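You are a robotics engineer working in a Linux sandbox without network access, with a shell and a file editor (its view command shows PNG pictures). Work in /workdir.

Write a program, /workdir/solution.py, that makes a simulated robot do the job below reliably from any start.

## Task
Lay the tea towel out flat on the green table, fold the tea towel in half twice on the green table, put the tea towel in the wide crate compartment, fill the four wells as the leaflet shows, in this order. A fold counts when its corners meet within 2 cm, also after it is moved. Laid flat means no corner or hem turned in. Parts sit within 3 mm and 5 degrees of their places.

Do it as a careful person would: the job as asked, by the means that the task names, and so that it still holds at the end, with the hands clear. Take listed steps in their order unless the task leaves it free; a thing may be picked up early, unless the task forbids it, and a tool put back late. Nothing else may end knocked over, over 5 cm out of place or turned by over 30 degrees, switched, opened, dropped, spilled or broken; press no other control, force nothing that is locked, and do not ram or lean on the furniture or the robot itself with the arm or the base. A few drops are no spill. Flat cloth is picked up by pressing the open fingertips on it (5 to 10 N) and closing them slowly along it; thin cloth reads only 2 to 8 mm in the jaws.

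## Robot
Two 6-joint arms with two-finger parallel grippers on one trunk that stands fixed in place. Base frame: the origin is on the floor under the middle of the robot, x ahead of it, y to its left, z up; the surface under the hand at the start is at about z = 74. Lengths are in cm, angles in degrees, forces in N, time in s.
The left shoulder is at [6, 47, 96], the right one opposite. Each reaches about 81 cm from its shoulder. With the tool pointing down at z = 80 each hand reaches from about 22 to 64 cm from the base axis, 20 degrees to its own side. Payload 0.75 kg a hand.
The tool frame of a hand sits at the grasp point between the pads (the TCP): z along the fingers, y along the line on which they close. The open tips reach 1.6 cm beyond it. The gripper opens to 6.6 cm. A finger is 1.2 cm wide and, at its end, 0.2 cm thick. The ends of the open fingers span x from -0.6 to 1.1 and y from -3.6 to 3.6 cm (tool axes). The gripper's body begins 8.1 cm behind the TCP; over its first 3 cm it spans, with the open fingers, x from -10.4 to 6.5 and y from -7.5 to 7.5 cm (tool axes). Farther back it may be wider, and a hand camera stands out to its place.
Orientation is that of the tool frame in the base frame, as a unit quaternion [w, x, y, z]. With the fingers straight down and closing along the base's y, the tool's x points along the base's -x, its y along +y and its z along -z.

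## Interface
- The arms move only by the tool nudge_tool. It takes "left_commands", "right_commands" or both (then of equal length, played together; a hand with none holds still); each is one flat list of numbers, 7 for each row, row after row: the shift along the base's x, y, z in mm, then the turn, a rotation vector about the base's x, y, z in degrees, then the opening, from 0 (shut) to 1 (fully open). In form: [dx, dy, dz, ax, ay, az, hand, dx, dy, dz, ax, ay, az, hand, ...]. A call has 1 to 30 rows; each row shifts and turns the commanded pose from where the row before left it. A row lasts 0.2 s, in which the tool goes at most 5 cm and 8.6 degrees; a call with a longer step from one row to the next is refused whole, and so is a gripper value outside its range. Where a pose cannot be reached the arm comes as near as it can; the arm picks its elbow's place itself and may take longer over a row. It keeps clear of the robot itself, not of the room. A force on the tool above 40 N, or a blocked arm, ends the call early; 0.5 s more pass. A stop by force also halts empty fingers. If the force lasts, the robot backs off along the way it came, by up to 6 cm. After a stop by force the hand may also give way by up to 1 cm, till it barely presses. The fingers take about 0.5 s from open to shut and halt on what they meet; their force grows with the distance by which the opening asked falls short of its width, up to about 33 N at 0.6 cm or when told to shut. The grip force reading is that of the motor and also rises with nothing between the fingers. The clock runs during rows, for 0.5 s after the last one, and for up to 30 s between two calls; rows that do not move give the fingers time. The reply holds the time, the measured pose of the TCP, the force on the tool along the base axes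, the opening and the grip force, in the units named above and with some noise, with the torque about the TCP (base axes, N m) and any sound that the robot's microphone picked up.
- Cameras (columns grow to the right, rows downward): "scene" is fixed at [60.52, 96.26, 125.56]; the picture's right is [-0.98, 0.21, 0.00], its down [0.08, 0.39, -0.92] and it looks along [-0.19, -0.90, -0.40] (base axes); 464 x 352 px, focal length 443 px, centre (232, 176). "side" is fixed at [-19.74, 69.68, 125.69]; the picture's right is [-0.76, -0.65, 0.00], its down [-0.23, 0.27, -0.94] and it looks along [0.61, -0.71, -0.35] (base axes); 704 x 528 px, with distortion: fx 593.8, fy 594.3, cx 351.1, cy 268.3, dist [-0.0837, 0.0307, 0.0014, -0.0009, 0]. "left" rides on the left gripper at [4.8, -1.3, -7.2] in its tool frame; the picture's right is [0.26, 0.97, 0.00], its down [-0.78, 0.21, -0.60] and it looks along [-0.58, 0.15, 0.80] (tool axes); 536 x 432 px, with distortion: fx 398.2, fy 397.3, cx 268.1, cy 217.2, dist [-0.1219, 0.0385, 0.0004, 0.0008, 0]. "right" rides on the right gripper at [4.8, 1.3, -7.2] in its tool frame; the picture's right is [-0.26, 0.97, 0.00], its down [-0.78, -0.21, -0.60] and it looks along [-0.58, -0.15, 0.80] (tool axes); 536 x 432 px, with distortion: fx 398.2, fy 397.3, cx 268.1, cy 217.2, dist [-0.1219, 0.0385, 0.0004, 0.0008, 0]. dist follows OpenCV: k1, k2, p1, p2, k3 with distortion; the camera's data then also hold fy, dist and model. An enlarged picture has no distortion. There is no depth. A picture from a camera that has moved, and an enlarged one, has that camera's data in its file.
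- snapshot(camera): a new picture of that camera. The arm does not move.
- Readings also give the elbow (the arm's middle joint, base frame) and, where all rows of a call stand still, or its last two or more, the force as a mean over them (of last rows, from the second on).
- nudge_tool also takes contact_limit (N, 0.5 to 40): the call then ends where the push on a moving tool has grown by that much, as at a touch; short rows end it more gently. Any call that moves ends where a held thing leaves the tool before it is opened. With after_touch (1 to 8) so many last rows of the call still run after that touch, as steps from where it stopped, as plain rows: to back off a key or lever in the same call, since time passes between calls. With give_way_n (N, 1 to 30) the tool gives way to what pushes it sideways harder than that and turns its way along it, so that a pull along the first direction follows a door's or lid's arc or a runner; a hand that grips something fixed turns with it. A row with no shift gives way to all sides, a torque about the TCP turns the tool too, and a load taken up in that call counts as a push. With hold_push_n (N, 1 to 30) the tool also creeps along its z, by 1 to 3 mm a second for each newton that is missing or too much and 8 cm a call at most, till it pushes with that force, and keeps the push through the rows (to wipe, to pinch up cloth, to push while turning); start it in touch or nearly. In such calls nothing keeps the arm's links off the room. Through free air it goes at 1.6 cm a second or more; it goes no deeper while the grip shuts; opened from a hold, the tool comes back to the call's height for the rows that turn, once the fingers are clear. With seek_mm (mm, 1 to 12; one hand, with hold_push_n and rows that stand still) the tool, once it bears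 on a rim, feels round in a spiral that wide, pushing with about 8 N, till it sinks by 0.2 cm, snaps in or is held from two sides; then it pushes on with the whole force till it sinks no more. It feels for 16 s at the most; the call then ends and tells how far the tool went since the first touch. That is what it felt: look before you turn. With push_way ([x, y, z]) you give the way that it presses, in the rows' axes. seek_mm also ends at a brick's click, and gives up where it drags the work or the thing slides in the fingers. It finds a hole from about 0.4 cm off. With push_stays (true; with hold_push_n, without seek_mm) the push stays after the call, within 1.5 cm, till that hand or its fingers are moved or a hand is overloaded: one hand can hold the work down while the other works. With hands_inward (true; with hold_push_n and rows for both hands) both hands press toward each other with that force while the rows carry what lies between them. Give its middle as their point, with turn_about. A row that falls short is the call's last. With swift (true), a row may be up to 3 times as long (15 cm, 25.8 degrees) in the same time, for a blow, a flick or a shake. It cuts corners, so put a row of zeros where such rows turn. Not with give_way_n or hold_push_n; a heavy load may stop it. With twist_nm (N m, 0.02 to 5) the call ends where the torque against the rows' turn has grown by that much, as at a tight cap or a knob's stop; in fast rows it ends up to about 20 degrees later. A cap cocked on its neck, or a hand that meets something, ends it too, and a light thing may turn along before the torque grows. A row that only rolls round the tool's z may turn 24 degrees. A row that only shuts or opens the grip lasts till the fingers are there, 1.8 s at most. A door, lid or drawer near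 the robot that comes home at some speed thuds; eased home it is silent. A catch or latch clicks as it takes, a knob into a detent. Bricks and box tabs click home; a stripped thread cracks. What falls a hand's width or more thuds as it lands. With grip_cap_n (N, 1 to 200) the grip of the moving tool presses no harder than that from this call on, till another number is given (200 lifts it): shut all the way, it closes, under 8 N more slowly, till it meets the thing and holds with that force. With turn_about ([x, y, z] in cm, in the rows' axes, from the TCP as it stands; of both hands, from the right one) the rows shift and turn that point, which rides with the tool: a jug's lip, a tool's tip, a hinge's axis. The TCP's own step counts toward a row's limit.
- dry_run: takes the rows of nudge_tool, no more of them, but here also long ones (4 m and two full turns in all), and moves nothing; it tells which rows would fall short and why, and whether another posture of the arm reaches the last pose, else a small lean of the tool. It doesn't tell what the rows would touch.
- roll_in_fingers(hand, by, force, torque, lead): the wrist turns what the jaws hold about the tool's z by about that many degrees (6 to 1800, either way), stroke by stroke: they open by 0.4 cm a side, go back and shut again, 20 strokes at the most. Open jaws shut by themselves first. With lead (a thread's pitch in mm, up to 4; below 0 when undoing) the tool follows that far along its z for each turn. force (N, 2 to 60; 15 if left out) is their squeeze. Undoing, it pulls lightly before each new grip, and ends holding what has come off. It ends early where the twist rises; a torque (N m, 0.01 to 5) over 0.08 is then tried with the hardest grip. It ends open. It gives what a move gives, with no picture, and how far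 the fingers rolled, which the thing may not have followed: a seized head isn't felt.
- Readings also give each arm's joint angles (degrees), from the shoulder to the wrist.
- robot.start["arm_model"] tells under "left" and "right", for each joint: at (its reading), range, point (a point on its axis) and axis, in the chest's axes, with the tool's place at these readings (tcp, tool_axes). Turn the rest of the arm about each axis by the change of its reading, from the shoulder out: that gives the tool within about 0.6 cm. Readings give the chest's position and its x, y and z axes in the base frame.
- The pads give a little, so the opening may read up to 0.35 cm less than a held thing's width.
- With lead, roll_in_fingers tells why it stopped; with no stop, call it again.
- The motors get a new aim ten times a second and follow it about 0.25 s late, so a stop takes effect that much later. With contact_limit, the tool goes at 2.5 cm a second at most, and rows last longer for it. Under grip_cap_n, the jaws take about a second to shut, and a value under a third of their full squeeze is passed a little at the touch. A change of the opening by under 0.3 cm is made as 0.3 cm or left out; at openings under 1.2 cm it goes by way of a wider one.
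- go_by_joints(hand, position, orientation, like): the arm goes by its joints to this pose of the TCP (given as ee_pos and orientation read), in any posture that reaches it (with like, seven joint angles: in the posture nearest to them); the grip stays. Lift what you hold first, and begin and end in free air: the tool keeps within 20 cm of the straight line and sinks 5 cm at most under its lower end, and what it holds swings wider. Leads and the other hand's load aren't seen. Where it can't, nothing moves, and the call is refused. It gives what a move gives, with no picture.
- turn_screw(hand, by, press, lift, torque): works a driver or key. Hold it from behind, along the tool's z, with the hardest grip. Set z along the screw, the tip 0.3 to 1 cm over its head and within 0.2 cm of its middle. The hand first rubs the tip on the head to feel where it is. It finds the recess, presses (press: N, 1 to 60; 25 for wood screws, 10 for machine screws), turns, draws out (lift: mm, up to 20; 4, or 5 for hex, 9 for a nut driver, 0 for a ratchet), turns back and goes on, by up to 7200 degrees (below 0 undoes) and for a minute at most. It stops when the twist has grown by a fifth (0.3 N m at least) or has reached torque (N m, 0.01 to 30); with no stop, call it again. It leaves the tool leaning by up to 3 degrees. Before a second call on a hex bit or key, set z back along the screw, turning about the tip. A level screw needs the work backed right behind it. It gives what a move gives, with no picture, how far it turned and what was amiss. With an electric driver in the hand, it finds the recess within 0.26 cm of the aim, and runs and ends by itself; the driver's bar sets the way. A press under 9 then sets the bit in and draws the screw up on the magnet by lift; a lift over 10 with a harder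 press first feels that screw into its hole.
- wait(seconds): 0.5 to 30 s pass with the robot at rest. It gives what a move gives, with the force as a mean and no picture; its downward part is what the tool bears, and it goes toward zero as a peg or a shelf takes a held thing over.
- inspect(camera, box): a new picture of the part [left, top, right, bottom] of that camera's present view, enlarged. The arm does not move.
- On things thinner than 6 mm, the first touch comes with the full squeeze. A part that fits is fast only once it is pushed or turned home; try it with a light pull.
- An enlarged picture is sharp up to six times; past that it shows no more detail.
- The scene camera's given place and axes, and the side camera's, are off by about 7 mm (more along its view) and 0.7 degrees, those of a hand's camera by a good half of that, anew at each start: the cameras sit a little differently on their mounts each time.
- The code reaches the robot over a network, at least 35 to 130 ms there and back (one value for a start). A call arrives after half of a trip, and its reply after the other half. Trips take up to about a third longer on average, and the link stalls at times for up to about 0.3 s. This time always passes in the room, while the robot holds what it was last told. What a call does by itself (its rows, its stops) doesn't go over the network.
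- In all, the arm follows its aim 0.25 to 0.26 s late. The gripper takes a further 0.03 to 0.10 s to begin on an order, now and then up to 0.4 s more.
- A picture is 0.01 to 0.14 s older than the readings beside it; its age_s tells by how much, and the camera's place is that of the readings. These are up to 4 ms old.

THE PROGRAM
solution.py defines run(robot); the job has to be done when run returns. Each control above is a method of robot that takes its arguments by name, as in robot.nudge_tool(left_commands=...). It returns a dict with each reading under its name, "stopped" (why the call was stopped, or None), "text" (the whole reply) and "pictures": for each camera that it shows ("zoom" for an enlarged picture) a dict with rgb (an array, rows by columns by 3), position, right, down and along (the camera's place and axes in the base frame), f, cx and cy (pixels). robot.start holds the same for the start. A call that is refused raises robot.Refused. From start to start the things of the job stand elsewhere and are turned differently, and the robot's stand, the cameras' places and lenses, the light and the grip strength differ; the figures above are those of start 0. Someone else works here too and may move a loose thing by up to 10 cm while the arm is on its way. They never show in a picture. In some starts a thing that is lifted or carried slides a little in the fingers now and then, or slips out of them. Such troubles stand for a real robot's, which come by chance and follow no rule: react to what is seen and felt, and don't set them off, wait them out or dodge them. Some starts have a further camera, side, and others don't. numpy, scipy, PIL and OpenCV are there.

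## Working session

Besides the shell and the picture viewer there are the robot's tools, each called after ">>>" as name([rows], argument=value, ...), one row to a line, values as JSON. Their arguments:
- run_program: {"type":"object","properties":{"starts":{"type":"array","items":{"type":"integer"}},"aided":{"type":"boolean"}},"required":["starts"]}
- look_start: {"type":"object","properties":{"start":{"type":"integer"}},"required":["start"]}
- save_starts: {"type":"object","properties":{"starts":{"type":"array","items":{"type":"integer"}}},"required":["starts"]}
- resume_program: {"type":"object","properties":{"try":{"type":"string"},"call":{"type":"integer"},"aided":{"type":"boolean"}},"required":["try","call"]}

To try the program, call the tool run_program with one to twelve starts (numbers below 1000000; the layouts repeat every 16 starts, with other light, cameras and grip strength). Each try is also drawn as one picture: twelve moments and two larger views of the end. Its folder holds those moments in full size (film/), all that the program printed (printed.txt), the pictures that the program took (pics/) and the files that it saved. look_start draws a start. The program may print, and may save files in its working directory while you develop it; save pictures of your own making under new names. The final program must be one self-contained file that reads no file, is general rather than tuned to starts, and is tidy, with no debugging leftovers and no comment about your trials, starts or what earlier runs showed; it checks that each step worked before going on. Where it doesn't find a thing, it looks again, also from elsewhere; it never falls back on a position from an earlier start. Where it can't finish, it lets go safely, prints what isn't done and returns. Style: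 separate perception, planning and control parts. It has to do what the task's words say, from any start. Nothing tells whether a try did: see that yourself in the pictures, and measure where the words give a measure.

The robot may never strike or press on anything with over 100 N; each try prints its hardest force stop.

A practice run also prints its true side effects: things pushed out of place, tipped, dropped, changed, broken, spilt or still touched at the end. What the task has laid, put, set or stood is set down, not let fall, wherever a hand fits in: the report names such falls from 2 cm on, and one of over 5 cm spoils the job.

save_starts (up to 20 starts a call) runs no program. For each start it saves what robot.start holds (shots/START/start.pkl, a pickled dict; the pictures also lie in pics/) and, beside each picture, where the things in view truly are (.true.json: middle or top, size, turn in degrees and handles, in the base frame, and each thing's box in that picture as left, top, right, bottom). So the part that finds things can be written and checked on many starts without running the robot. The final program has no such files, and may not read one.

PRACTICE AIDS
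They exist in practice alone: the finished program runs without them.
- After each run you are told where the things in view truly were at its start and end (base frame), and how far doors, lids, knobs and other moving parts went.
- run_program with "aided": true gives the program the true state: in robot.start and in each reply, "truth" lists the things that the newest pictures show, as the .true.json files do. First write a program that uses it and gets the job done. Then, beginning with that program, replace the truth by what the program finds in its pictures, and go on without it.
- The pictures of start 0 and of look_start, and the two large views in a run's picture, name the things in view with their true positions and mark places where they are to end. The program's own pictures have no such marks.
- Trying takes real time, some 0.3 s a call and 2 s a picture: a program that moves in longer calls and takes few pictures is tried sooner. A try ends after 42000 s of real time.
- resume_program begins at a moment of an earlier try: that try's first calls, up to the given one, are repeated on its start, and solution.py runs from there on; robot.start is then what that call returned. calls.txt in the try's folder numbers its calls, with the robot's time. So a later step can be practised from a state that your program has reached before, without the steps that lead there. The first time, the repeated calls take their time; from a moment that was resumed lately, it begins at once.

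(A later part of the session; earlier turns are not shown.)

```bash
cd /workdir; cat src/f_plan.py
```

```text
# ======================================================================================
# Planning
# ======================================================================================

CAMERA_PLACE = {"left": np.array([4.8, -1.3, -7.2]), "right": np.array([4.8, 1.3, -7.2])}
# The line of sight through the middle of the gap that the open fingers leave.
CAMERA_SIGHT = {"left": unit([-0.46, 0.15, 0.89]), "right": unit([-0.46, -0.15, 0.89])}
FINGERTIP = np.array([0.25, 0.0, TIP_REACH])
CRUISE_Z = 87.0
PITCHES = sorted(range(-33, 43, 3), key=abs)
# A ridge by a corner: the width of cloth that is gathered, and its crest's place along and across the hem.
RIDGE_WIDTH, RIDGE_INSETS = 4.2, (2.3, 3.4)
CREASE_SHIFT, CREASE_INSET = 0.6, 2.6
SCOOP_DEPTH, SCOOP_SHIFT = 5.6, 0.0
HOME = {h: Pose(np.array([33.0, 38.0 * SIDE[h], 100.0]), tool_axes()) for h in HANDS}


def viewing_pose(hand, target, distance, R):
    return Pose(np.asarray(target, float) - R @ (CAMERA_SIGHT[hand] * distance + CAMERA_PLACE[hand]), R)


# Looks over the whole table from varied postures: x and y looked at, distance, yaw, pitch, roll.
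SURVEY = {
    "left": [(37, 36, 46, 0, -20, 0), (62, 34, 46, 15, 4, 0), (58, 14, 46, -20, 8, -14), (48, 38, 34, -95, -14, 10),
             (34, 12, 38, -50, -20, 6), (46, -2, 40, -25, -2, -16), (48, 0, 32, -60, 8, 0), (46, -4, 44, -95, -4, 18),
             (44, -36, 60, -75, 26, 8), (62, -26, 56, -50, 30, -10)],
    "right": [(38, -8, 44, 25, -14, 16), (46, -8, 32, 45, 10, 0), (48, -8, 42, 75, 0, -6), (44, -34, 30, 80, -6, -14),
              (44, -46, 36, 50, -14, 10), (46, -44, 44, 0, -10, 0), (46, -48, 40, -40, -4, -14), (44, -46, 28, 10, 0, -14),
              (66, -42, 44, 0, 26, 0), (62, -34, 46, 10, 16, 14)],
}


def survey_poses():
    return [{h: viewing_pose(h, (x, y, TABLE_Z + 2), distance, tool_axes(*angles))
             for h, (x, y, distance, *angles) in zip(HANDS, looks)} for looks in zip(*(SURVEY[h] for h in HANDS))]


def tip_pose(tip, R):
    return Pose(np.asarray(tip, float) - R @ FINGERTIP, R)


def tip_of(pose):
    return pose.p + pose.R @ FINGERTIP


def reaching(arm, tip, R, margin=3.0, least=0.0):
    """The fingertips at a point, the tool leaned from the axes R as little as reach demands."""
    axis = at_height(-across(unit((tip - arm.shoulder)[:2])), 0.0)
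    for lean in np.arange(least, 100, 2):
        pose = tip_pose(tip, turn_matrix(axis * lean) @ R)
        if arm.inverse(pose, margin) is not None:
            return pose
    raise Failure(f"the {arm.hand} hand cannot reach {np.round(tip)}")


# ---- keeping clear

class Block:
    """An obstacle: a box on the table whose near face may lean back."""

    def __init__(self, centre, yaw, half, top, slope=0.0):
        u, v, foot = at_height(along(yaw), 0.0), at_height(along(yaw + 90), 0.0), at_height(centre, TABLE_Z)
        self.normals = np.array([u, v, -v, unit(UP * slope - u), UP])
        faces = [foot + u * half[0], foot + v * half[1], foot - v * half[1], foot - u * half[0], UP * top]
        self.offsets = (self.normals * faces).sum(1)

    def distance(self, points):
        beyond = points @ self.normals.T - self.offsets
        return norm(np.maximum(beyond, 0)) + np.minimum(beyond.max(-1), 0)


STAND = Block((0, 0), 0, (20, 100), 83.0)
# Balls that cover the gripper's body: x, y, z in the tool frame, and radius.
GRIPPER_BALLS = np.array([(0, 5.3, -10, 2.6), (0, -5.3, -10, 2.6), (0, 0, -11, 3.6), (-7.2, 0, -10.5, 3.3),
                          (-7.5, 0, -13.5, 3.3), (4.6, 0, -9, 2.6), (0, 0, -15.5, 4), (0, 0, -20, 4)])


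def arm_balls(arm, q, width):
    """Centres and radii of balls that cover a hand and its forearm."""
    tool, (elbow, wrist) = arm.forward(q), arm.links(q)[4:]
    fingers = [(0.25, side * (width / 2 + h / 4), TIP_REACH - h, 0.6 + h / 4) for side in (1, -1) for h in (0.7, 2, 4, 6.5)]
    local = np.vstack([fingers, GRIPPER_BALLS])
    forearm = wrist + np.outer([0.2, 0.4, 0.6, 0.8], elbow - wrist)
    return np.vstack([tool.p + local[:, :3] @ tool.R.T, forearm]), np.r_[local[:, 3], [3.6] * 4]


def gap_to_blocks(balls, blocks):
    return min((block.distance(balls[0]) - balls[1]).min() for block in blocks)


def gap_between(a, b):
    return (norm(a[0][:, None] - b[0]) - a[1][:, None] - b[1]).min()


def joint_tracks(routes):
    """Fine steps through each hand's list of joint angles, with the hands in step."""
    counts = 1 + np.max([abs(np.diff(route, axis=0)).max(1) for route in routes.values()], axis=0) // 3
    times = np.concatenate([[0]] + [i + np.arange(1, n + 1) / n for i, n in enumerate(counts)])
    return {h: np.array([np.interp(times, np.arange(len(route)), q) for q in np.transpose(route)]).T
            for h, route in routes.items()}


def plan_travel(arms, now, ends, blocks):
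    """Joint tracks, stage by stage, that take hands over the things and past each other."""
    def over(hand, q, z):
        pose = arms[hand].forward(q)
        if pose.p[2] >= z:
            return q
        return arms[hand].inverse(reaching(arms[hand], tip_of(raised(pose, z - pose.p[2])), pose.R, -2), -2)

    def gap(state, moving):
        balls = {h: arm_balls(arms[h], state[h], JAW_SPAN) for h in HANDS}
        return min([gap_between(*balls.values())]
                   + [gap_to_blocks(balls[h], blocks) for h in moving if balls[h][0][0, 2] > CRUISE_Z - 4])

    def expand(stages, z):
        state, tracks, least = dict(now), [], 9.0
        for stage in stages:
            routes = {h: [state[h], over(h, state[h], z), over(h, q, z), q] for h, q in stage.items()}
            tracks.append(joint_tracks(routes))
            for i in range(2, len(next(iter(tracks[-1].values()))), 2):
                state.update({h: track[i] for h, track in tracks[-1].items()})
                least = min(least, gap(state, stage))
            state.update(stage)
        return least, tracks

    home = {h: arms[h].inverse(HOME[h]) for h in HANDS}
    singly = [{h: q} for h, q in ends.items()]
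    aside = [{h: home[h]} for h in HANDS]
    orders = [[ends], singly, singly[::-1]] if len(ends) == 2 else [[ends], [dict(home, **ends)]]
    orders += [[step, ends] for step in aside] + [[home, ends], aside + singly, aside[::-1] + singly[::-1]]
    best = (-math.inf, None)
    for z, stages in itertools.product((CRUISE_Z, CRUISE_Z + 8), orders):
        best = max(best, expand(stages, z), key=lambda plan: round(plan[0], 1))
        if best[0] >= 1.0:
            break
    if best[0] < min(0.0, gap(now, HANDS)) - 1.0:
        raise Failure("there is no free way for the hands")
    return best[1]


def plan_look(arm, spot, distance, blocks, least_pitch=-24):
    """A clear pose from which a hand's camera looks at a spot as steeply as reach allows."""
    bearing = heading(spot[:2] - arm.shoulder[:2])
    for farther, pitch, swing in itertools.product(range(0, 31, 6), range(least_pitch, 49, 4), (0, -30, 30)):
        pose = viewing_pose(arm.hand, at_height(spot, TABLE_Z), distance + farther, tool_axes(bearing + swing, pitch))
        q = arm.inverse(pose, 2)
        if q is not None and pose.p[2] > CRUISE_Z - 2 and gap_to_blocks(arm_balls(arm, q, JAW_SPAN), blocks) > 2:
            return pose
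    raise Failure(f"the {arm.hand} hand cannot look at {np.round(spot)}")


def plan_looks(arms, spots, distance, blocks):
    """Viewing poses for one hand or both, slanted enough to keep them apart."""
    for least_pitch in range(-24, 25, 8):
        poses = {h: plan_look(arms[h], np.asarray(spot), distance, blocks, least_pitch) for h, spot in spots.items()}
        balls = [arm_balls(arms[h], arms[h].inverse(pose), JAW_SPAN) for h, pose in poses.items()]
        if len(balls) == 1 or gap_between(*balls) > 4:
            break
    return poses


# ---- sharing out the table

class Layout:
    """Where on the table the work is done."""

    def __init__(self, near_edge, left_edge, crate):
        self.near_edge, self.left_edge = near_edge, left_edge
        self.shift = max(0.0, near_edge - 23.5)
        crate_side = crate.p[1] + CRATE_SIZE[1] / 2
        self.hanging = np.array([44 + self.shift, max(11.0, crate_side + 37)])
        self.towel_y = max(-3.0, crate_side + 31.5)
        self.lane_x = 38.0
        self.packet = np.array([41.0, 2.0])
        self.handovers = np.array([[32, 0], [30, -4], [36, 0]]) + [self.shift, 0]
        self.clearings = np.array([[44, 16], [42, 26], [46, 6]])

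    def room_from_towel(self, xy):
        """How far a place is from everything that the towel sweeps over."""
        x, y = xy[..., 0] - self.shift, xy[..., 1]
        return np.maximum(x - 67, np.minimum(x - 50, y - self.towel_y - 24.5))

    def parking_places(self, shoulder, taken):
        """Free places out of the towel's way, the handiest first."""
        grid = np.array(list(itertools.product(np.arange(50, 78, 0.5), np.arange(self.left_edge - 4.5, 10, -0.5))))
        grid = grid[(self.room_from_towel(grid) > 3.5) & np.all([norm(grid - xy[:2]) > 7.5 for xy in taken], axis=0)]
        return grid[np.argsort(norm(grid - shoulder[:2]))]


def block_of(solid, pose):
    """The obstacle that a thing is."""
    yaw = heading(max(pose.R.T[:2], key=lambda axis: norm(axis[:2])))
    extent = solid.points @ pose.R.T @ rot(2, yaw)
    slope = LEAFLET_SIZE[0] / 2 / LEAFLET_SIZE[2] if solid is LEAFLET else 0.0
    return Block(pose.p, yaw, extent[:, :2].max(0), pose.p[2] + extent[:, 2].max(), slope)


# ---- pinching, sliding and carrying cloth

class Pinch:
    """One fingertip stands on the cloth at a spot, the other a width out from it, and they shut.

    With sweep 0 they meet in the middle; with sweep 1 only the outer finger moves.  The inner
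    one stands a step higher, and the cloth is later to be turned by the angle goal.
    """

    def __init__(self, arm, spot, out, width, yaw, pitch, goal=0.0, sweep=0.0, step=0.0):
        self.arm, self.spot, self.out, self.width, self.yaw, self.pitch = arm, spot, out, width, yaw, pitch
        self.goal, self.sweep, self.step = goal, sweep, step
        self.turn = self.lean = 0.0

    def pose(self, width, z, shift=0.0):
        """The hand with the jaws that wide and the outer fingertip at the height z."""
        slope = self.step / max(width + 0.2, 1.5)
        R = turn_matrix(at_height(across(self.out), 0.0) * math.degrees(math.asin(slope))) @ tool_axes(self.yaw, self.pitch)
        middle = self.spot + shift + self.out * (self.width - self.sweep * (self.width - width)) / 2
        return tip_pose(at_height(middle, z + (width / 2 + 0.1) * slope + 0.6 * abs(R[2, 0])), R)

    def possible(self, blocks):
        joints = [self.arm.inverse(self.pose(w, TABLE_Z + z), 2) for w in (self.width, 0.4) for z in (0, 2.5)]
        return all(q is not None for q in joints) and gap_to_blocks(arm_balls(self.arm, joints[0], self.width), blocks) > 0.5

    def inset(self, corner, way):
        """How much of the cloth along a way from a corner is not free once the jaws are shut."""
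        return (self.spot + self.out * self.width / 2 - corner.p) @ way + self.width / 2 * abs(self.out @ way)

    @cached_property
    def balls(self):
        """The room that the hand takes when it has lifted the cloth."""
        return arm_balls(self.arm, self.arm.inverse(self.pose(0.4, TABLE_Z + 2.5)), 0.4)

    def carried(self, tip, *attitude):
        """The hand with the pinched spot at a point, turned about the vertical since the pinch, with a least lean."""
        turn, lean = attitude or (self.turn, self.lean)
        return reaching(self.arm, tip, tool_axes(self.yaw + turn), least=lean)

    def undone_at(self, spot):
        """The pinch whose reverse opens this one out with the inner fingertip staying at a spot."""
        options = (Pinch(self.arm, spot, along(heading(self.out) + self.goal), self.width, self.yaw + self.goal, pitch,
                         sweep=1.0, step=self.step) for pitch in PITCHES)
        return cheapest(((abs(k.pitch), k) for k in options if k.possible([STAND])), "set the towel down")


def pinch_options(arm, spot, out, width, goal, blocks, **kind):
    """The ways to make a pinch, with their costs."""
    bearing = heading(spot - arm.shoulder[:2])
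    for flip in (90, -90):
        yaw = bearing + wrap(heading(out) + flip - bearing)
        roll = max(abs(yaw - bearing), abs(yaw + goal - bearing))
        options = (Pinch(arm, spot, out, width, yaw, pitch, goal, **kind) for pitch in PITCHES)
        for pinch in itertools.islice((k for k in options if k.possible(blocks)), 1):
            yield abs(pinch.pitch) + 0.1 * roll + 2 * max(0, roll - 135), pinch


def cheapest(options, what):
    options = list(options)
    if not options:
        raise Failure(f"there is no way to {what}")
    return min(options, key=lambda option: option[0])[1]


def ridge_pinches(arm, corner, goal, blocks):
    """Pinches that raise a ridge alongside a corner's hem a, with their costs."""
    crest = corner.p + corner.a * RIDGE_INSETS[0] + corner.b * RIDGE_INSETS[1]
    for swing in (0, -12, 12, -24, 24):
        out = along(heading(-corner.b) + swing)
        for cost, pinch in pinch_options(arm, crest - out * RIDGE_WIDTH / 2, out, RIDGE_WIDTH, goal, blocks):
            yield cost + abs(swing), pinch


def helping_pinches(arm, corner, goal, blocks):
    """Pinches that raise a ridge across a hem, with their costs."""
    for inset, swing in itertools.product((3.0, 4.2), range(-45, 46, 15)):
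        crest, out = corner.p + corner.b * inset, along(heading(-corner.a) + swing)
        for cost, pinch in pinch_options(arm, crest - out * RIDGE_WIDTH / 2, out, RIDGE_WIDTH, goal, blocks):
            yield cost + 3 * inset + 0.2 * abs(swing), pinch


def other_way(corner):
    return Corner(corner.p, corner.b, corner.a)


def plan_hem_pinches(arms, hem, blocks):
    """Pinches on both corners of a hem that keep the hands apart, or None if they cannot reach them."""
    left, right = (hem.corners[h] for h in HANDS)
    if hem.long:
        options = [ridge_pinches(arms[h], hem.corners[h], wrap(-90 * SIDE[h] - heading(hem.corners[h].a)), blocks) for h in HANDS]
    else:
        options = [helping_pinches(arms["left"], left, wrap(180 - heading(left.a)), blocks),
                   ridge_pinches(arms["right"], other_way(right), wrap(-heading(right.a)), blocks)]
    pairs = [(a_cost + b_cost + 8 * max(0, 2 - gap), {"left": a, "right": b})
             for (a_cost, a), (b_cost, b) in itertools.product(*options) for gap in [gap_between(a.balls, b.balls)] if gap > 0]
    return cheapest(pairs, "pinch the towel's corners") if pairs else None


def plan_crease_pinch(arm, quad, blocks):
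    """A pinch that raises the flat towel's middle line near one end."""
    crest = quad.ends[arm.hand] - quad.away * CREASE_SHIFT - quad.leftward * SIDE[arm.hand] * CREASE_INSET
    return cheapest(pinch_options(arm, crest - quad.away * 2.6, quad.away, 5.2, wrap(90 - heading(quad.leftward)), blocks),
                    "pinch the towel's middle")


def plan_packet_pinch(arm, quad, turn, blocks):
    """A pinch that scoops up all four layers at the folded towel's open end."""
    spot = quad.ends["right"] + quad.leftward * SCOOP_DEPTH - quad.away * SCOOP_SHIFT
    return cheapest(pinch_options(arm, spot, -quad.leftward, 6.5, turn, blocks, sweep=1.0, step=0.4), "pinch the folded towel")


class Sheet:
    """The towel held by both hands a span apart, the left one along a heading from the right and a drop lower."""

    def __init__(self, pinches, span, angle, drop=0.0):
        self.pinches, self.span, self.angle, self.drop = pinches, span, angle, drop

    def station(self, middle, span, angle, share):
        """Each hand's point, turn and least lean; hands that are close lean apart."""
        lean = 35.0 * (self.span < 24)
        return {h: (middle + at_height(along(angle) * span / 2 * SIDE[h], -self.drop * share * (h == "left")),
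                    k.turn + (k.goal - k.turn) * share, k.lean + (lean - k.lean) * min(1, 3 * share))
                for h, k in self.pinches.items()}

    def at(self, x, y, height):
        return self.station(np.array([x, y, TABLE_Z + height]), self.span, self.angle, 1.0)

    def hoisted(self, tips, x, y, height):
        """Stations that lift the towel from where the fingertips are, and turn it on the way."""
        start, gap = (tips["left"] + tips["right"]) / 2, (tips["left"] - tips["right"])[:2]
        way, span = np.array([x, y, TABLE_Z + height]) - start, min(norm(gap), self.span)
        return [self.station(start + way * [t * t, t * t, min(1, 1.3 * t)], span + (self.span - span) * min(1, 1.6 * t),
                             heading(gap) + wrap(self.angle - heading(gap)) * t, t) for t in np.linspace(0.1, 1, 10)]


def plan_pull(arms, towel, hem, near_edge):
    """By how much the towel has to slide for both hands to reach a hem's corners with ease."""
    reaches = {"left": 55 if hem.long else 66, "right": 56}
    nearest = min(0.0, near_edge + 4 - towel.points[:, 0].min())
    shifts = np.array(list(itertools.product(np.arange(nearest, 10), range(-25, 26))))
    beyond = np.max([norm(hem.corners[h].p + shifts - arms[h].shoulder[:2]) - reaches[h] for h in HANDS], axis=0)
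    return shifts[np.argmin(norm(shifts) + 4 * np.maximum(beyond, 0))]


def leading_spot(towel, way):
    """The spot well inside the towel's outline from which it is best pulled along that way."""
    spots = towel.points - towel.outward * 3.6
    spots = spots[norm(spots[:, None] - towel.points).min(1) > 3.2]
    if len(spots) == 0:
        return towel.centre
    return spots[np.argmax((spots - towel.centre) @ way - abs((spots - towel.centre) @ across(way)))]


def plan_skid(arm, start, end, yaws, z):
    """Poses that take the fingertips along the table, turning from one yaw to the other."""
    count = 3 + int(max(norm(end - start) / 1.6, abs(yaws[1] - yaws[0]) / 5))
    for pitch in PITCHES:
        height = z + 0.6 * abs(math.sin(math.radians(pitch)))
        poses = [tip_pose(at_height(xy, height), tool_axes(yaw, pitch))
                 for xy, yaw in zip(np.linspace(start, end, count), np.linspace(*yaws, count))]
        if all(arm.inverse(raised(pose, lift), 2) is not None for pose in poses for lift in (0, 3)):
            return poses
    raise Failure(f"the {arm.hand} hand cannot slide the towel")


def plan_towel_slide(arms, towel, pull):
    """The hand that slides the heaped towel by as much of the pull as it can, and its poses."""
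    start = leading_spot(towel, unit(pull))
    for end in (start + pull * share for share in (1.0, 0.8, 0.6, 0.4)):
        for hand in sorted(HANDS, key=lambda h: norm(np.array([start, end]) - arms[h].shoulder[:2]).max()):
            yaw = heading((start + end) / 2 - arms[hand].shoulder[:2])
            with contextlib.suppress(Failure):
                return hand, plan_skid(arms[hand], start, end, (yaw, yaw), TABLE_Z + 0.6)
    raise Failure("the towel is out of reach")


class EndFold:
    """The poses of a hand that holds the strip's end by its faces and lays it on the other end."""

    def __init__(self, arm, end, way, depth):
        self.arm, self.end, self.way, self.depth = arm, end, way, depth

    def at(self, beyond, height, roll):
        """The fingertips so far along the strip from where they are to lay its end down, rolled as reach allows."""
        tip = at_height(self.end + self.way * (self.depth + beyond), TABLE_Z + height)
        poses = [tip_pose(tip, tool_axes(heading(self.way) - 90, 0, roll - less)) for less in range(0, 40, 2)]
        return next((pose for pose in poses if self.arm.inverse(pose, 1) is not None), poses[0])


# ---- carrying items

def moved_by(pose, local):
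    return Pose(pose.p + pose.R @ local.p, pose.R @ local.R)


def standing(pose):
    return pose.R[2, 2] > 0.9


Grip = namedtuple("Grip", "tool width")


def grips_on(item, pose, for_well):
    """Ways to hold an item, as the tool's pose in its axes; a well needs an upright hand on the broad faces."""
    yaws = range(0, 360, 15 if item.round else 180 if for_well else 90)
    leans = [0] if for_well else range(-60, 61, 6) if standing(pose) else range(-132, 133, 6)
    for R in itertools.starmap(tool_axes, itertools.product(yaws, leans)):
        width = item.size[0] if item.round else abs(R[:2, 1]) @ item.size[:2]
        if abs(pose.R[2] @ R[:, 1]) < (0.6 if item.round else 0.2) and pose.R[2] @ R[:, 2] < -0.6:
            if standing(pose):
                tip = UP * (item.size[2] / 2 - item.hold - 1.2 * (not for_well))
            else:
                tip = R[:, 2] * 0.8 + pose.R[2] * max(0, TABLE_Z + 1.3 - pose.p[2])
            yield Grip(tip_pose(tip, R), width)


def jaw_width(grip):
    return min(JAW_SPAN, grip.width + 2.6)


def pose_cost(arm, pose, width, blocks):
    """How awkward a pose for taking or leaving an item is; infinite if it is not clear or out of reach."""
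    joints = [arm.inverse(p, 2) for p in (pose, drawn_back(pose, 7))]
    if any(q is None for q in joints):
        return math.inf
    centres, radii = arm_balls(arm, joints[0], width)
    gap = gap_to_blocks((centres, radii), blocks)
    heights = centres[:, 2] - radii - TABLE_Z
    if gap < 0.2 or heights[:8].min() < 0 or heights[8:].min() < 1:
        return math.inf
    roll = abs(joints[0][5] + joints[0][3] * math.cos(math.radians(joints[0][4])))
    return math.degrees(math.acos(np.clip(-pose.R[2, 2], -1, 1))) + 0.08 * roll + 2 * max(0, roll - 140) + 8 * max(0, 2 - gap)


def item_gap(item, pose, blocks):
    return gap_to_blocks((pose.p + item.points @ pose.R.T, 0.0), blocks)


def plan_carry(arm, item, grip, start, goal, blocks):
    """Tool poses that take an item, as low as is clear, from over its start to over its goal."""
    tools = [moved_by(pose, grip.tool) for pose in (start, goal)]
    bearings = [heading(tool.p - arm.shoulder) for tool in tools]
    turn = np.diff([b + wrap(heading(tool.R[:, 1]) - 90 - b) for b, tool in zip(bearings, tools)])[0]
    for lift in (2.5, 5.5, 9.5):
        z = max(start.p[2] + lift, TABLE_Z + item.size.max() / 2 + lift)
        ends = Pose(at_height(start.p, z), start.R), Pose(at_height(goal.p, z), rot(2, -turn) @ goal.R)
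        shares = np.linspace(0, 1, 3 + int(norm(goal.p - start.p) / 4 + abs(turn) / 25))
        poses = [Pose(pose.p, rot(2, turn * t) @ pose.R) for t in shares for pose in [blend(*ends, t)]]
        joints = [arm.inverse(moved_by(pose, grip.tool), 0) for pose in poses]
        if all(q is not None and gap_to_blocks(arm_balls(arm, q, grip.width), blocks) > 1 and item_gap(item, pose, blocks) > 0.8
               for q, pose in zip(joints, poses)) and abs(np.diff(joints, axis=0)).max() < 90:
            return [moved_by(pose, grip.tool) for pose in poses]
    return None


def plan_move(arm, item, start, goals, blocks, for_well=False):
    """The handiest grip and goal for moving an item, or None."""
    grips = grips_on(item, start, for_well)
    picks = [(pose_cost(arm, moved_by(start, grip.tool), jaw_width(grip), blocks) + 2 * grip.width, grip) for grip in grips]
    goals = [goal for goal in goals if for_well or item_gap(item, goal, blocks) > 1]
    best = (math.inf, None)
    for pick_cost, grip in sorted(picks, key=lambda pick: pick[0]):
        for goal in goals if pick_cost < best[0] else []:
            cost = pick_cost + pose_cost(arm, moved_by(goal, grip.tool), grip.width + 1.2, blocks)
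            if cost < best[0] and plan_carry(arm, item, grip, start, goal, blocks):
                best = (cost, (grip, goal))
    return best[1]


def standing_at(item, xy):
    return [item.resting(xy, yaw) for yaw in range(0, 360, 15)]


def lying_at(item, xy, pose, shoulder):
    """Poses in which an item that lies like this one has its top toward a shoulder, ready to be stood up."""
    turn = heading(shoulder[:2] - xy) - heading(pose.R[:, 2])
    return [item.resting(xy, turn + swing, pose.R) for swing in (0, -30, 30)]


def plan_drag(arm, pose, toward, blocks):
    """Poses that draw an item, lying where it cannot be gripped, into the clear under the fingertips."""
    yaw, angle = heading(pose.p - arm.shoulder), heading(toward - pose.p[:2])
    ways = [np.linspace(pose.p, pose.p + at_height(along(angle + swing), 0.0) * 8, 6) for swing in (0, 30, -30, 60, -60)]
    way = max(ways, key=lambda way: min(4.5, gap_to_blocks((way[2:], 0.0), blocks)))
    return plan_skid(arm, way[0, :2], way[-1, :2], (yaw, yaw), 2 * pose.p[2] - TABLE_Z)


def seated_in(item, crate):
    """The item's poses in its well."""
    centre = at_height(crate.p + crate.R @ at_height(item.well, 0.0), CRATE_FLOOR_Z + item.size[2] / 2)
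    return [Pose(centre, crate.R @ rot(2, yaw)) for yaw in (range(0, 360, 15) if item.round else (90, 270))]
```

```bash
cd /workdir; cat src/h_job.py
```

```text
# ======================================================================================
# The job
# ======================================================================================

class Scene:
    """What is known of the things on the table, and the looks that keep it up to date."""

    def __init__(self, rig):
        self.rig = rig
        self.crate = self.leaflet = self.layout = self.towel = self.towel_centre = None
        self.places = {}
        self.confirmed = set()

    def blocks(self, but=None):
        things = [(CRATE, self.crate), (LEAFLET, self.leaflet), *self.places.items()]
        return [STAND] + [block_of(solid, pose) for solid, pose in things if pose is not None and solid is not but]

    def note(self, item, pose):
        self.places[item] = pose
        self.confirmed.discard(item)
        self.rig.blocks = self.blocks()

    def place_of(self, item):
        if self.places[item] is None:
            self.find_item(item)
        return self.places[item]

    def look(self, spots, distance):
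        """A picture from each hand that is given a spot to look at."""
        self.rig.travel(plan_looks(self.rig.arms, spots, distance, self.rig.blocks), {h: JAW_SPAN for h in spots})
        return [self.rig.look(h) for h in spots]

    def look_at(self, spot, distance):
        return self.look({"left" if spot[1] > 0 else "right": spot}, distance)

    def look_around(self):
        return [view for x, y in ((32, 34), (58, 32), (58, 10), (32, 10))
                for view in self.look({"left": (x, y), "right": (x, y - 40)}, 44)]

    def survey(self):
        """Look over the table, calibrate the arms on the pictures, and find everything."""
        rig, views = self.rig, []
        for poses in survey_poses():
            rig.travel(poses, {h: JAW_SPAN for h in HANDS})
            views += [rig.look(h) for h in HANDS]
        if calibrate_by_features(rig.arms, Matches(views)) < 0.5:
            raise Failure("the hand cameras' pictures do not fit together")
        for hand in HANDS:
            rig.resync(hand)
        top = TopView(views, (15, -90), (92, 62), 0.3)
        self.crate = find_crate(views, top)
        self.leaflet = find_leaflet(views, top, self.crate)
        self.layout = Layout(find_near_edge(top), find_left_edge(top), self.crate)
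        for item in ITEMS:
            self.note(item, self.spot_item(item, views))
        self.towel_centre = self.outline(views[:12]).centre

    def spot_item(self, item, views):
        return item.find(views, [block_of(CRATE, self.crate), block_of(LEAFLET, self.leaflet)], (53, -11), (36, 74), 0.25)

    def find_item(self, item, near=None):
        """Look for an item around a place, and failing that everywhere."""
        before, pose = self.places[item], None
        self.note(item, None)
        if near is not None:
            views = self.look_at(near, 34) + self.look_at(near + [0, 5, 0], 42)
            pose = item.find(views, self.blocks(), near, 18, 0.45)
        pose = pose or self.spot_item(item, self.look_around())
        if pose is None:
            raise Failure(f"the {item.name} is not in sight")
        self.note(item, pose)
        if before and norm(pose.p - before.p) < 0.8:
            self.confirmed.add(item)

    def outline(self, views):
        low, high = np.array([self.layout.near_edge + 0.8, -50]), np.array([78, self.layout.left_edge - 1.5])
        return Towel(views, low, high, self.blocks())

    def see_towel(self, views):
        """The towel's outline from these views, and from more where they miss some of it."""
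        try:
            towel = self.outline(views)
        except Failure:
            views = self.look_around()
            towel = self.outline(views)
        for distance in (36, 44, 30):
            if towel.unseen() is not None:
                views = views + self.look_at(towel.unseen(), distance)
                towel = self.outline(views)
        self.towel, self.towel_centre = towel, towel.centre
        return towel

    def see_heap(self):
        return self.see_towel(self.look({h: self.towel_centre + [0, 4 * SIDE[h]] for h in HANDS}, 42))

    def see_spread(self, *xs):
        """The towel where it has been laid, from above both its ends."""
        rounds = [{h: (x + self.layout.shift, self.layout.towel_y + 19 * SIDE[h]) for h in HANDS} for x in xs]
        return self.see_towel([view for spots in rounds for view in self.look(spots, 34)])


class TowelWork:
    """Flattens the towel, folds it twice and lays it in the crate."""

    # How far beyond the laid towel's middle and how high the hands are, row by row, while they cast it flat.
    CAST = [(16.6, 27.5), (12.2, 25.5), (8.6, 22.3), (5.6, 18.6), (2.6, 14.9), (-0.4, 12.2)]
    OVERHANG = 3.3
    LANDING = 0.7
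    SIDE_LANDING = 0.6
    DROP = 2.5

    def __init__(self, rig, scene):
        self.rig, self.scene, self.arms = rig, scene, rig.arms

    # ---- laying it flat

    def flatten(self):
        """Hang the towel by a hem and lay it out, till it is seen to lie flat."""
        towel = self.scene.see_heap()
        for _ in range(8):
            if towel.measures(TOWEL_LENGTH, TOWEL_WIDTH, 1.5):
                return
            try:
                hem, pull = self.choose_hem(towel)
                pinches = plan_hem_pinches(self.arms, hem, self.rig.blocks)
                if pinches is None:
                    self.pull_nearer(towel, pull)
                    towel = self.scene.see_heap()
                else:
                    self.lay_out(*self.take_long_hem(hem, pinches))
                    towel = self.scene.see_spread(56, 33)
            except Failure:
                self.rig.set_down_cloth()
                towel = self.scene.see_heap()
        raise Failure("the towel does not lie flat")

    def choose_hem(self, towel):
        """The likeliest hem, and the pull that would bring it within easy reach."""
        options = [(likeness, hem, plan_pull(self.arms, towel, hem, self.scene.layout.near_edge)) for likeness, hem in towel.hems()]
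        return cheapest(((norm(pull) / 25 - likeness - hem.long * (1 + 0.4 * hem.side), (hem, pull))
                         for likeness, hem, pull in options), "take the towel by a hem")

    def pull_nearer(self, towel, pull):
        hand, poses = plan_towel_slide(self.arms, towel, pull)
        self.rig.skid(hand, poses, 4.5, 4, 7)
        self.scene.towel_centre = towel.centre + (poses[-1].p - poses[0].p)[:2]

    def take_long_hem(self, hem, pinches):
        """Get both hands onto the corners of a long hem, starting from this hem; also gives the cloth's side."""
        self.rig.pinch(pinches)
        if hem.long:
            return Sheet(pinches, min(hem.length + 1, TOWEL_LENGTH + 0.3) - 2 * RIDGE_INSETS[0], 90), hem.side
        insets = np.array([[pinches[h].inset(corner, way) for way in (corner.a, corner.b)] for h, corner in hem.corners.items()])
        span = min(hem.length + 1, TOWEL_WIDTH - HEM_SPARED) - 0.6 - insets[:, 0].sum()
        self.trail(Sheet(pinches, span, 20, insets[0, 1] - insets[1, 1] - 0.8))
        pinches["left"] = self.take_trailing_corner()
        return Sheet(pinches, TOWEL_LENGTH + 0.3 - 2 * RIDGE_INSETS[0], 90), 1

    def trail(self, sheet):
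        """Hang the towel by a short hem and trail the other onto the table; the right hand keeps its corner."""
        rig, (x, y) = self.rig, self.scene.layout.hanging
        rig.carry(sheet.pinches, sheet.hoisted(rig.tips(), x, y, 45.5), 18, calm=True)
        rig.carry(sheet.pinches, [sheet.at(x, y - 7, 40), sheet.at(x, y - 17, 28)], 14, calm=True)
        rig.jaws({"left": JAW_SPAN})
        left, right = (sheet.pinches[h] for h in HANDS)
        rig.move({"right": [right.carried(np.array([x - 10, y - 22, 97])), right.carried(np.array([x - 10, y - 28, 94]))],
                  "left": [left.carried(np.array([x + 11, y - 5, 106])), self.trailing_view(34)]}, 20, by_joints=True)

    def trailing_view(self, distance):
        return viewing_pose("left", at_height(self.scene.layout.hanging + [-8, -3], TABLE_Z), distance, tool_axes(-45))

    def take_trailing_corner(self):
        corner = self.scene.outline([self.rig.look("left")]).outermost(135)
        pinch = cheapest(ridge_pinches(self.arms["left"], corner, wrap(-90 - heading(corner.a)), self.rig.blocks),
                         "pinch the towel's corner")
        self.rig.pinch({"left": pinch})
        return pinch

    def lay_out(self, sheet, side):
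        """Hang the towel by a long hem, cast its free hem onto the table on that side and lay the rest from there."""
        rig, layout = self.rig, self.scene.layout

        def at(beyond, height):
            return sheet.at(43.3 + layout.shift + side * beyond, layout.towel_y, height)

        rig.carry(sheet.pinches, sheet.hoisted(rig.tips(), 43.3 + layout.shift + side * 10.2, layout.towel_y, 29.7)
                  + [at(21.2, 28.5)], 16, calm=True)
        rig.carry(sheet.pinches, [at(*step) for step in self.CAST])
        rig.carry(sheet.pinches, [at(-9.8, 3.0)], 12)
        ridges = {h: k.undone_at(at(-9.5, 0)[h][0][:2]) for h, k in sheet.pinches.items()}
        draws = {h: np.array([-1.9 * side, 0.5 * SIDE[h]]) for h in HANDS}
        rig.unpinch(ridges, draws)
        rig.iron({h: k.pose(k.width, CLOTH_Z, draws[h]) for h, k in ridges.items()})

    # ---- folding

    def fold_lengthwise(self):
        """Lift the towel by its middle line, so that its halves hang together, and lay it down."""
        rig, flat, x, y = self.rig, self.scene.towel.quad, 28 + self.scene.layout.shift, self.scene.layout.towel_y
        pinches = {h: plan_crease_pinch(self.arms[h], flat, rig.blocks) for h in HANDS}
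        rig.pinch(pinches)
        sheet = Sheet(pinches, norm(pinches["left"].spot - pinches["right"].spot), 90)
        rig.carry(pinches, sheet.hoisted(rig.tips(), *flat.centre, 17.5) + [sheet.at(x, y, 17.5)], 12, calm=True)
        rig.carry(pinches, [sheet.at(x + ahead, y, height) for ahead, height in
                            ((2, 15.5), (7, 13), (11, 10.3), (19, 2.6), (20.5, 1.2))], 13)
        rig.let_go(pinches, rise=7)
        strip = self.scene.see_spread(42)
        if not strip.measures(TOWEL_LENGTH, TOWEL_WIDTH / 2, 2.6):
            raise Failure("the first fold is not even")

    def slide_over_edge(self, strip, length):
        """Slide the strip till its left end overhangs the table; returns its corners and the edge's y."""
        x, edge = self.scene.layout.lane_x, self.scene.layout.left_edge
        for _ in range(4):
            start = strip.ends["right"] + strip.leftward * (length - 6)
            goal = np.array([x, edge + self.OVERHANG - 6])
            self.rig.skid("left", plan_skid(self.arms["left"], start, goal, (heading(strip.leftward) - 180, -90),
                                            TABLE_Z + 0.4), 5, 6)
            views = self.scene.look({"left": (x, edge - 3), "right": (x, edge - 37)}, 32)
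            edge = find_left_edge(TopView(views[:1], (x - 16, edge - 6), (x + 16, edge + 6), 0.1))
            strip = self.scene.see_towel(views).quad
            if abs((strip.ends["right"] + strip.leftward * length)[1] - edge - self.OVERHANG) < 1.0:
                return strip, edge
        raise Failure("the towel cannot be slid over the table's edge")

    def take_overhang(self, strip, length, edge):
        """Take both layers of the overhanging end by their faces; returns how deep they are in the jaws."""
        rig = self.rig
        reach = (edge + 0.5 - strip.ends["right"][1]) / strip.leftward[1]
        hand = EndFold(self.arms["left"], strip.ends["right"], strip.leftward, reach)
        rig.travel({"left": hand.at(7, 13, -78)}, {"left": 6.2}, ease=False)
        rig.move({"left": [hand.at(7, -0.3, -78), hand.at(1, -0.3, -78)]}, 12)
        rig.settle(["left"], 0.2, 2)
        rig.move({"left": hand.at(0, -0.3, -78)}, 6)
        rig.jaws({"left": 0.0}, 6, {"left": hand.at(0, 0.3, -78)}, grip_cap_n=200)
        rig.play({"left": [rig.goal["left"]] * 2})
        if not rig.holds(["left"]):
            raise Failure("the jaws missed the towel's end")
        draw = np.clip(8 - strip.ends["right"][1], 0, 15)
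        rig.move({"left": [hand.at(draw * 0.3, 4, -70), hand.at(draw, 12, -55)]}, 10, by_joints=True)
        return length - reach

    def fold_across(self):
        """Lay the strip's left end onto its right end."""
        rig, strip = self.rig, self.scene.towel.quad
        length = float(np.clip(strip.lengths.mean(), 44.8, 46.0))
        strip, edge = self.slide_over_edge(strip, length)
        depth = self.take_overhang(strip, length, edge)
        lying = self.scene.outline(self.scene.look({"right": (self.scene.layout.lane_x, max(10, edge - 37))}, 32))
        corner = lying.outermost(-135).p
        way = unit(rig.tips()["left"][:2] - (corner + lying.outermost(-45).p) / 2)
        end = corner - across(way) * (strip.widths[1] / 2 - self.SIDE_LANDING)
        rig.travel({"right": HOME["right"]}, ease=False)
        hand = EndFold(self.arms["left"], end, way, depth + self.LANDING)
        rig.move({"left": [hand.at(*step) for step in ((28, 13.5, -25), (20, 16, -5), (11, 12.8, 15), (4, 7.5, 27))]},
                 11, by_joints=True)
        rig.move({"left": [hand.at(0.3, 3.5, 35), hand.at(-0.2, 1.0, 35)]}, 7, by_joints=True)
        rig.jaws({"left": 1.6}, 3, {"left": hand.at(0.2, 1.4, 35)})
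        rig.move({"left": [hand.at(-depth - 1, 1.6, 25), hand.at(-depth - 3, 6, 10)]}, 7, ease=False)
        self.see_packet("left", end + hand.way * TOWEL_LENGTH / 4)

    def see_packet(self, hand, spot):
        packet = self.scene.see_towel(self.scene.look({hand: spot}, 36))
        if not packet.measures(TOWEL_LENGTH / 2, TOWEL_WIDTH / 2, 3.0):
            raise Failure("the second fold is not even")
        return packet.quad

    # ---- into the crate

    def take_packet(self, packet):
        """Slide the folded towel to the right hand, which pinches all four layers of its open end."""
        rig, goal = self.rig, self.scene.layout.packet
        yaws = heading(packet.leftward) - 145, -55
        rig.skid("left", plan_skid(self.arms["left"], packet.centre, goal, yaws, TABLE_Z + 0.6), 6, 5)
        rig.travel({"left": HOME["left"]}, ease=False)
        packet = self.see_packet("right", goal - [0, 3])
        turn = wrap(heading(self.scene.crate.R[:, 0]) + 180 - heading(packet.leftward))
        pinches = {"right": plan_packet_pinch(self.arms["right"], packet, turn, rig.blocks)}
        rig.pinch(pinches, 7, 8)
        return pinches

    def pack(self):
        """Hang the folded towel from its open end and trail it into the crate's wide compartment."""
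        rig, crate = self.rig, self.scene.crate
        pinches = self.take_packet(self.scene.towel.quad)
        pinch, start = pinches["right"], rig.tips()["right"][:2]
        hang, end = TOWEL_LENGTH / 2 - SCOOP_DEPTH, 11.6 - SCOOP_DEPTH

        def over(x):
            return (crate.p + crate.R @ at_height(COMPARTMENT + [x, -SCOOP_SHIFT], 0.0))[:2]

        def at(xy, height, share=1.0):
            return {"right": (at_height(xy, CRATE_FLOOR_Z + height), pinch.goal * share, 0.0)}

        rig.carry(pinches, [at(start + [0, 2], 8, 0), at(start + [0, 8], hang + 2, 0), at(start + [0, 6], hang + 6, 0.1),
                            at((start + over(-15)) / 2, hang + 6, 0.5), at(over(-10), hang + 6), at(over(-11), hang + 2)],
                  12, calm=True)
        rig.carry(pinches, [at(over(-7), hang - 1.5), at(over(end - 4.6), 8), at(over(end), 3.5), at(over(end), self.DROP)], 8)
        rig.let_go(pinches, 5, 4)
        rig.iron({"right": pinch.carried(at_height(over(end + SCOOP_DEPTH / 2), CRATE_FLOOR_Z + 0.6))})
        rig.move({"right": raised(rig.target("right"), 8)}, ease=False)
        views = self.scene.look({"right": over(-4)}, 36) + self.scene.look({"right": over(6)}, 36)
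        self.scene.crate = refit_crate(views, crate, 1.0)
        inside, on_walls = towel_in_crate(views, self.scene.crate)
        if not 250 < inside < 430 or on_walls > 3:
            raise Failure("the towel does not lie folded inside the compartment")


class ItemWork:
    """Moves the four items: out of the towel's way, and later into their wells."""

    WELL_DEPTH = TABLE_Z + CRATE_SIZE[2] - CRATE_FLOOR_Z

    def __init__(self, rig, scene):
        self.rig, self.scene = rig, scene

    def plan(self, hand, item, goals, for_well=False):
        return plan_move(self.rig.arms[hand], item, self.scene.place_of(item), goals, self.scene.blocks(item), for_well)

    # ---- one move

    def pick(self, hand, item, grip):
        """Take an item after a last look at it; returns the pose that it had."""
        rig, pose = self.rig, self.scene.place_of(item)
        tool = moved_by(pose, grip.tool)
        hover = 2.5 + ((tip_of(tool) - pose.p - item.points @ pose.R.T) @ tool.R[:, 2]).max()
        rig.travel(dict(HOME, **{hand: drawn_back(tool, min(hover, 7.0))}), {hand: jaw_width(grip)})
        views = [rig.look(hand)]
        seen = item.fit(views, pose, 1.0)
        if item.agreement(views, seen) > 0.55 and item.coloured(views, seen)[0] > 100:
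            pose = Pose(seen.p, pose.R if item.round and standing(pose) else seen.R)
        elif item not in self.scene.confirmed:
            raise Failure(f"the {item.name} is not where it was")
        tool = moved_by(pose, grip.tool)
        rig.move({hand: drawn_back(tool, hover - 1.8)}, 8)
        rig.settle([hand], 0.12, 2)
        if not (rig.move({hand: tool}, 8) and rig.grip(hand, grip.width)):
            raise Failure(f"the jaws missed the {item.name}")
        return pose

    def bring(self, hand, grip, poses, speed, **options):
        """Move a held item through tool poses."""
        if not (self.rig.move({hand: poses}, speed, **options) and self.rig.holds([hand], grip.width - 0.7)):
            raise Failure("an item was lost or caught on its way")

    def carry(self, hand, item, grip, start, goal):
        path = plan_carry(self.rig.arms[hand], item, grip, start, goal, self.scene.blocks(item))
        if path is None:
            raise Failure(f"there is no free way for the {item.name}")
        self.bring(hand, grip, path[0], 8, ease=False)
        self.bring(hand, grip, path[1:], 16, by_joints=True)

    def stand(self, hand, grip, goal):
        self.bring(hand, grip, raised(moved_by(goal, grip.tool), 0.05), 7)

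    def insert(self, hand, grip, goal):
        """Lower the held item into its well, feeling for the well if it lands on the rim."""
        rig, tool, depth = self.rig, moved_by(goal, grip.tool), self.WELL_DEPTH

        def height():
            return rig.pose(hand).p[2] - tool.p[2]

        self.bring(hand, grip, raised(tool, depth + 0.6), 8)
        rig.settle([hand], 0.07, 3)
        self.bring(hand, grip, raised(tool, depth - 1.0), 4)
        if height() > depth - 0.65:
            self.bring(hand, grip, raised(tool, depth), 4)
            rig.feel_for_hole(hand)
            tool = Pose(at_height(rig.pose(hand).p, tool.p[2]), tool.R)
        if height() < depth - 0.65:
            self.bring(hand, grip, tool, 5)
        if height() > 1.0:
            raise Failure("an item does not go into its well")

    def put_back(self, hand, item, grip, start):
        rig, tool = self.rig, moved_by(start, grip.tool)
        z = max(rig.target(hand).p[2], tool.p[2] + 6.5)
        way = [Pose(at_height(pose.p, z), pose.R) for pose in (rig.target(hand), tool)]
        with contextlib.suppress(Failure):
            self.bring(hand, grip, way + [tool], 10, by_joints=True)

    def transfer(self, hand, item, grip, goal, set_down, play):
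        """Take an item to a goal and open the jaws by that play; False if it had to be looked for again."""
        rig, start, done = self.rig, None, False
        try:
            start = self.pick(hand, item, grip)
            self.carry(hand, item, grip, start, goal)
            set_down(hand, grip, goal)
            done = True
        except Failure:
            if start and rig.holds([hand], grip.width - 0.7):
                self.put_back(hand, item, grip, start)
        near = tip_of(rig.target(hand))
        if rig.width[hand] < 0.1:
            rig.jaws({hand: min(JAW_SPAN, grip.width + play)}, 3)
        rig.back_off(hand, item.hold + 3.0)
        if done:
            self.scene.note(item, goal)
        else:
            self.scene.find_item(item, near)
        return done

    def shift(self, item, spots, clearings):
        """Stand an item on the first spot that a hand can take it to; a lying one may go by way of a clearing."""
        pose, arms = self.scene.place_of(item), self.rig.arms
        options = [(hand, standing_at(item, spot)) for spot in spots for hand in HANDS]
        if not standing(pose):
            options += [(hand, standing_at(item, spot)) for spot in clearings for hand in HANDS]
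            options += [(hand, lying_at(item, spot, pose, arms[hand].shoulder)) for spot in clearings for hand in HANDS]
        for hand, goals in options:
            plan = self.plan(hand, item, goals)
            if plan:
                self.transfer(hand, item, *plan, self.stand, 2.0)
                return
        if standing(pose):
            raise Failure(f"there is no way to move the {item.name}")
        hand = "left" if pose.p[1] > 0 else "right"
        poses = plan_drag(arms[hand], pose, self.scene.layout.clearings[0], self.scene.blocks(item))
        self.rig.skid(hand, poses, 1.5, 4)
        self.scene.find_item(item, tip_of(poses[-1]))

    # ---- the steps

    def clear_table(self):
        """Put the items where the towel will not touch them."""
        layout, shoulder = self.scene.layout, self.rig.arms["left"].shoulder
        for _ in range(14):
            places = {item: self.scene.place_of(item) for item in ITEMS}
            in_way = [item for item, pose in places.items() if layout.room_from_towel(pose.p) < 2.8]
            if not in_way:
                return
            item = min(in_way, key=lambda item: norm(places[item].p - shoulder - [50, 0, 0]))
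            others = [pose.p for other, pose in places.items() if other is not item]
            places = layout.parking_places(shoulder, others)
            self.shift(item, places[:200:20], places[:60:20])
        raise Failure("the items cannot be put out of the towel's way")

    def look_into_well(self, item, distance):
        well = at_height(seated_in(item, self.scene.crate)[0].p, TABLE_Z + CRATE_SIZE[2])
        self.rig.travel({"right": viewing_pose("right", well, distance, tool_axes(90))}, {"right": JAW_SPAN})
        return self.rig.look("right")

    def see_well(self, item):
        """Find the empty wells exactly, from just above this item's."""
        scene = self.scene
        for distance in (20, 26, 32):
            view = self.look_into_well(item, distance)
            crate, share = align_wells(view, scene.crate, ITEMS[ITEMS.index(item):])
            if share > 0.4:
                scene.crate = crate
                return
            scene.crate = refit_crate([view], CRATE.resting(scene.crate.p, heading(scene.crate.R[:, 0])), 2.0)
        raise Failure(f"the well for the {item.name} is not in sight")

    def fill_well(self, item):
        """Bring an item within the right hand's reach and seat it in its well."""
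        scene = self.scene

        def plan():
            return standing(scene.place_of(item)) and self.plan("right", item, seated_in(item, scene.crate), True)

        for _ in range(12):
            if plan():
                self.see_well(item)
            found = plan()
            if not found:
                self.shift(item, scene.layout.handovers, scene.layout.clearings)
            elif self.transfer("right", item, *found, self.insert, 1.0):
                if shows_seated(self.look_into_well(item, 26), item, scene.place_of(item)):
                    return
                scene.find_item(item)
        raise Failure(f"the {item.name} does not go into its well")


def run(robot):
    rig = Rig(robot)
    scene = Scene(rig)
    towel, items = TowelWork(rig, scene), ItemWork(rig, scene)
    steps = [("find the things", scene.survey), ("make room for the towel", items.clear_table),
             ("lay the towel flat", towel.flatten), ("fold it", towel.fold_lengthwise),
             ("fold it again", towel.fold_across), ("put it in the crate", towel.pack)]
    steps += [(f"put the {item.name} in its well", partial(items.fill_well, item)) for item in ITEMS]
    for done, (_, step) in enumerate(steps):
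        try:
            step()
        except (Failure, robot.Refused) as trouble:
            print(f"Stopped: {trouble}. Not done: {', '.join(name for name, _ in steps[done:])}.")
            break
    with contextlib.suppress(Failure, robot.Refused):
        rig.set_down_cloth()
        rig.travel(HOME, ease=False)
```

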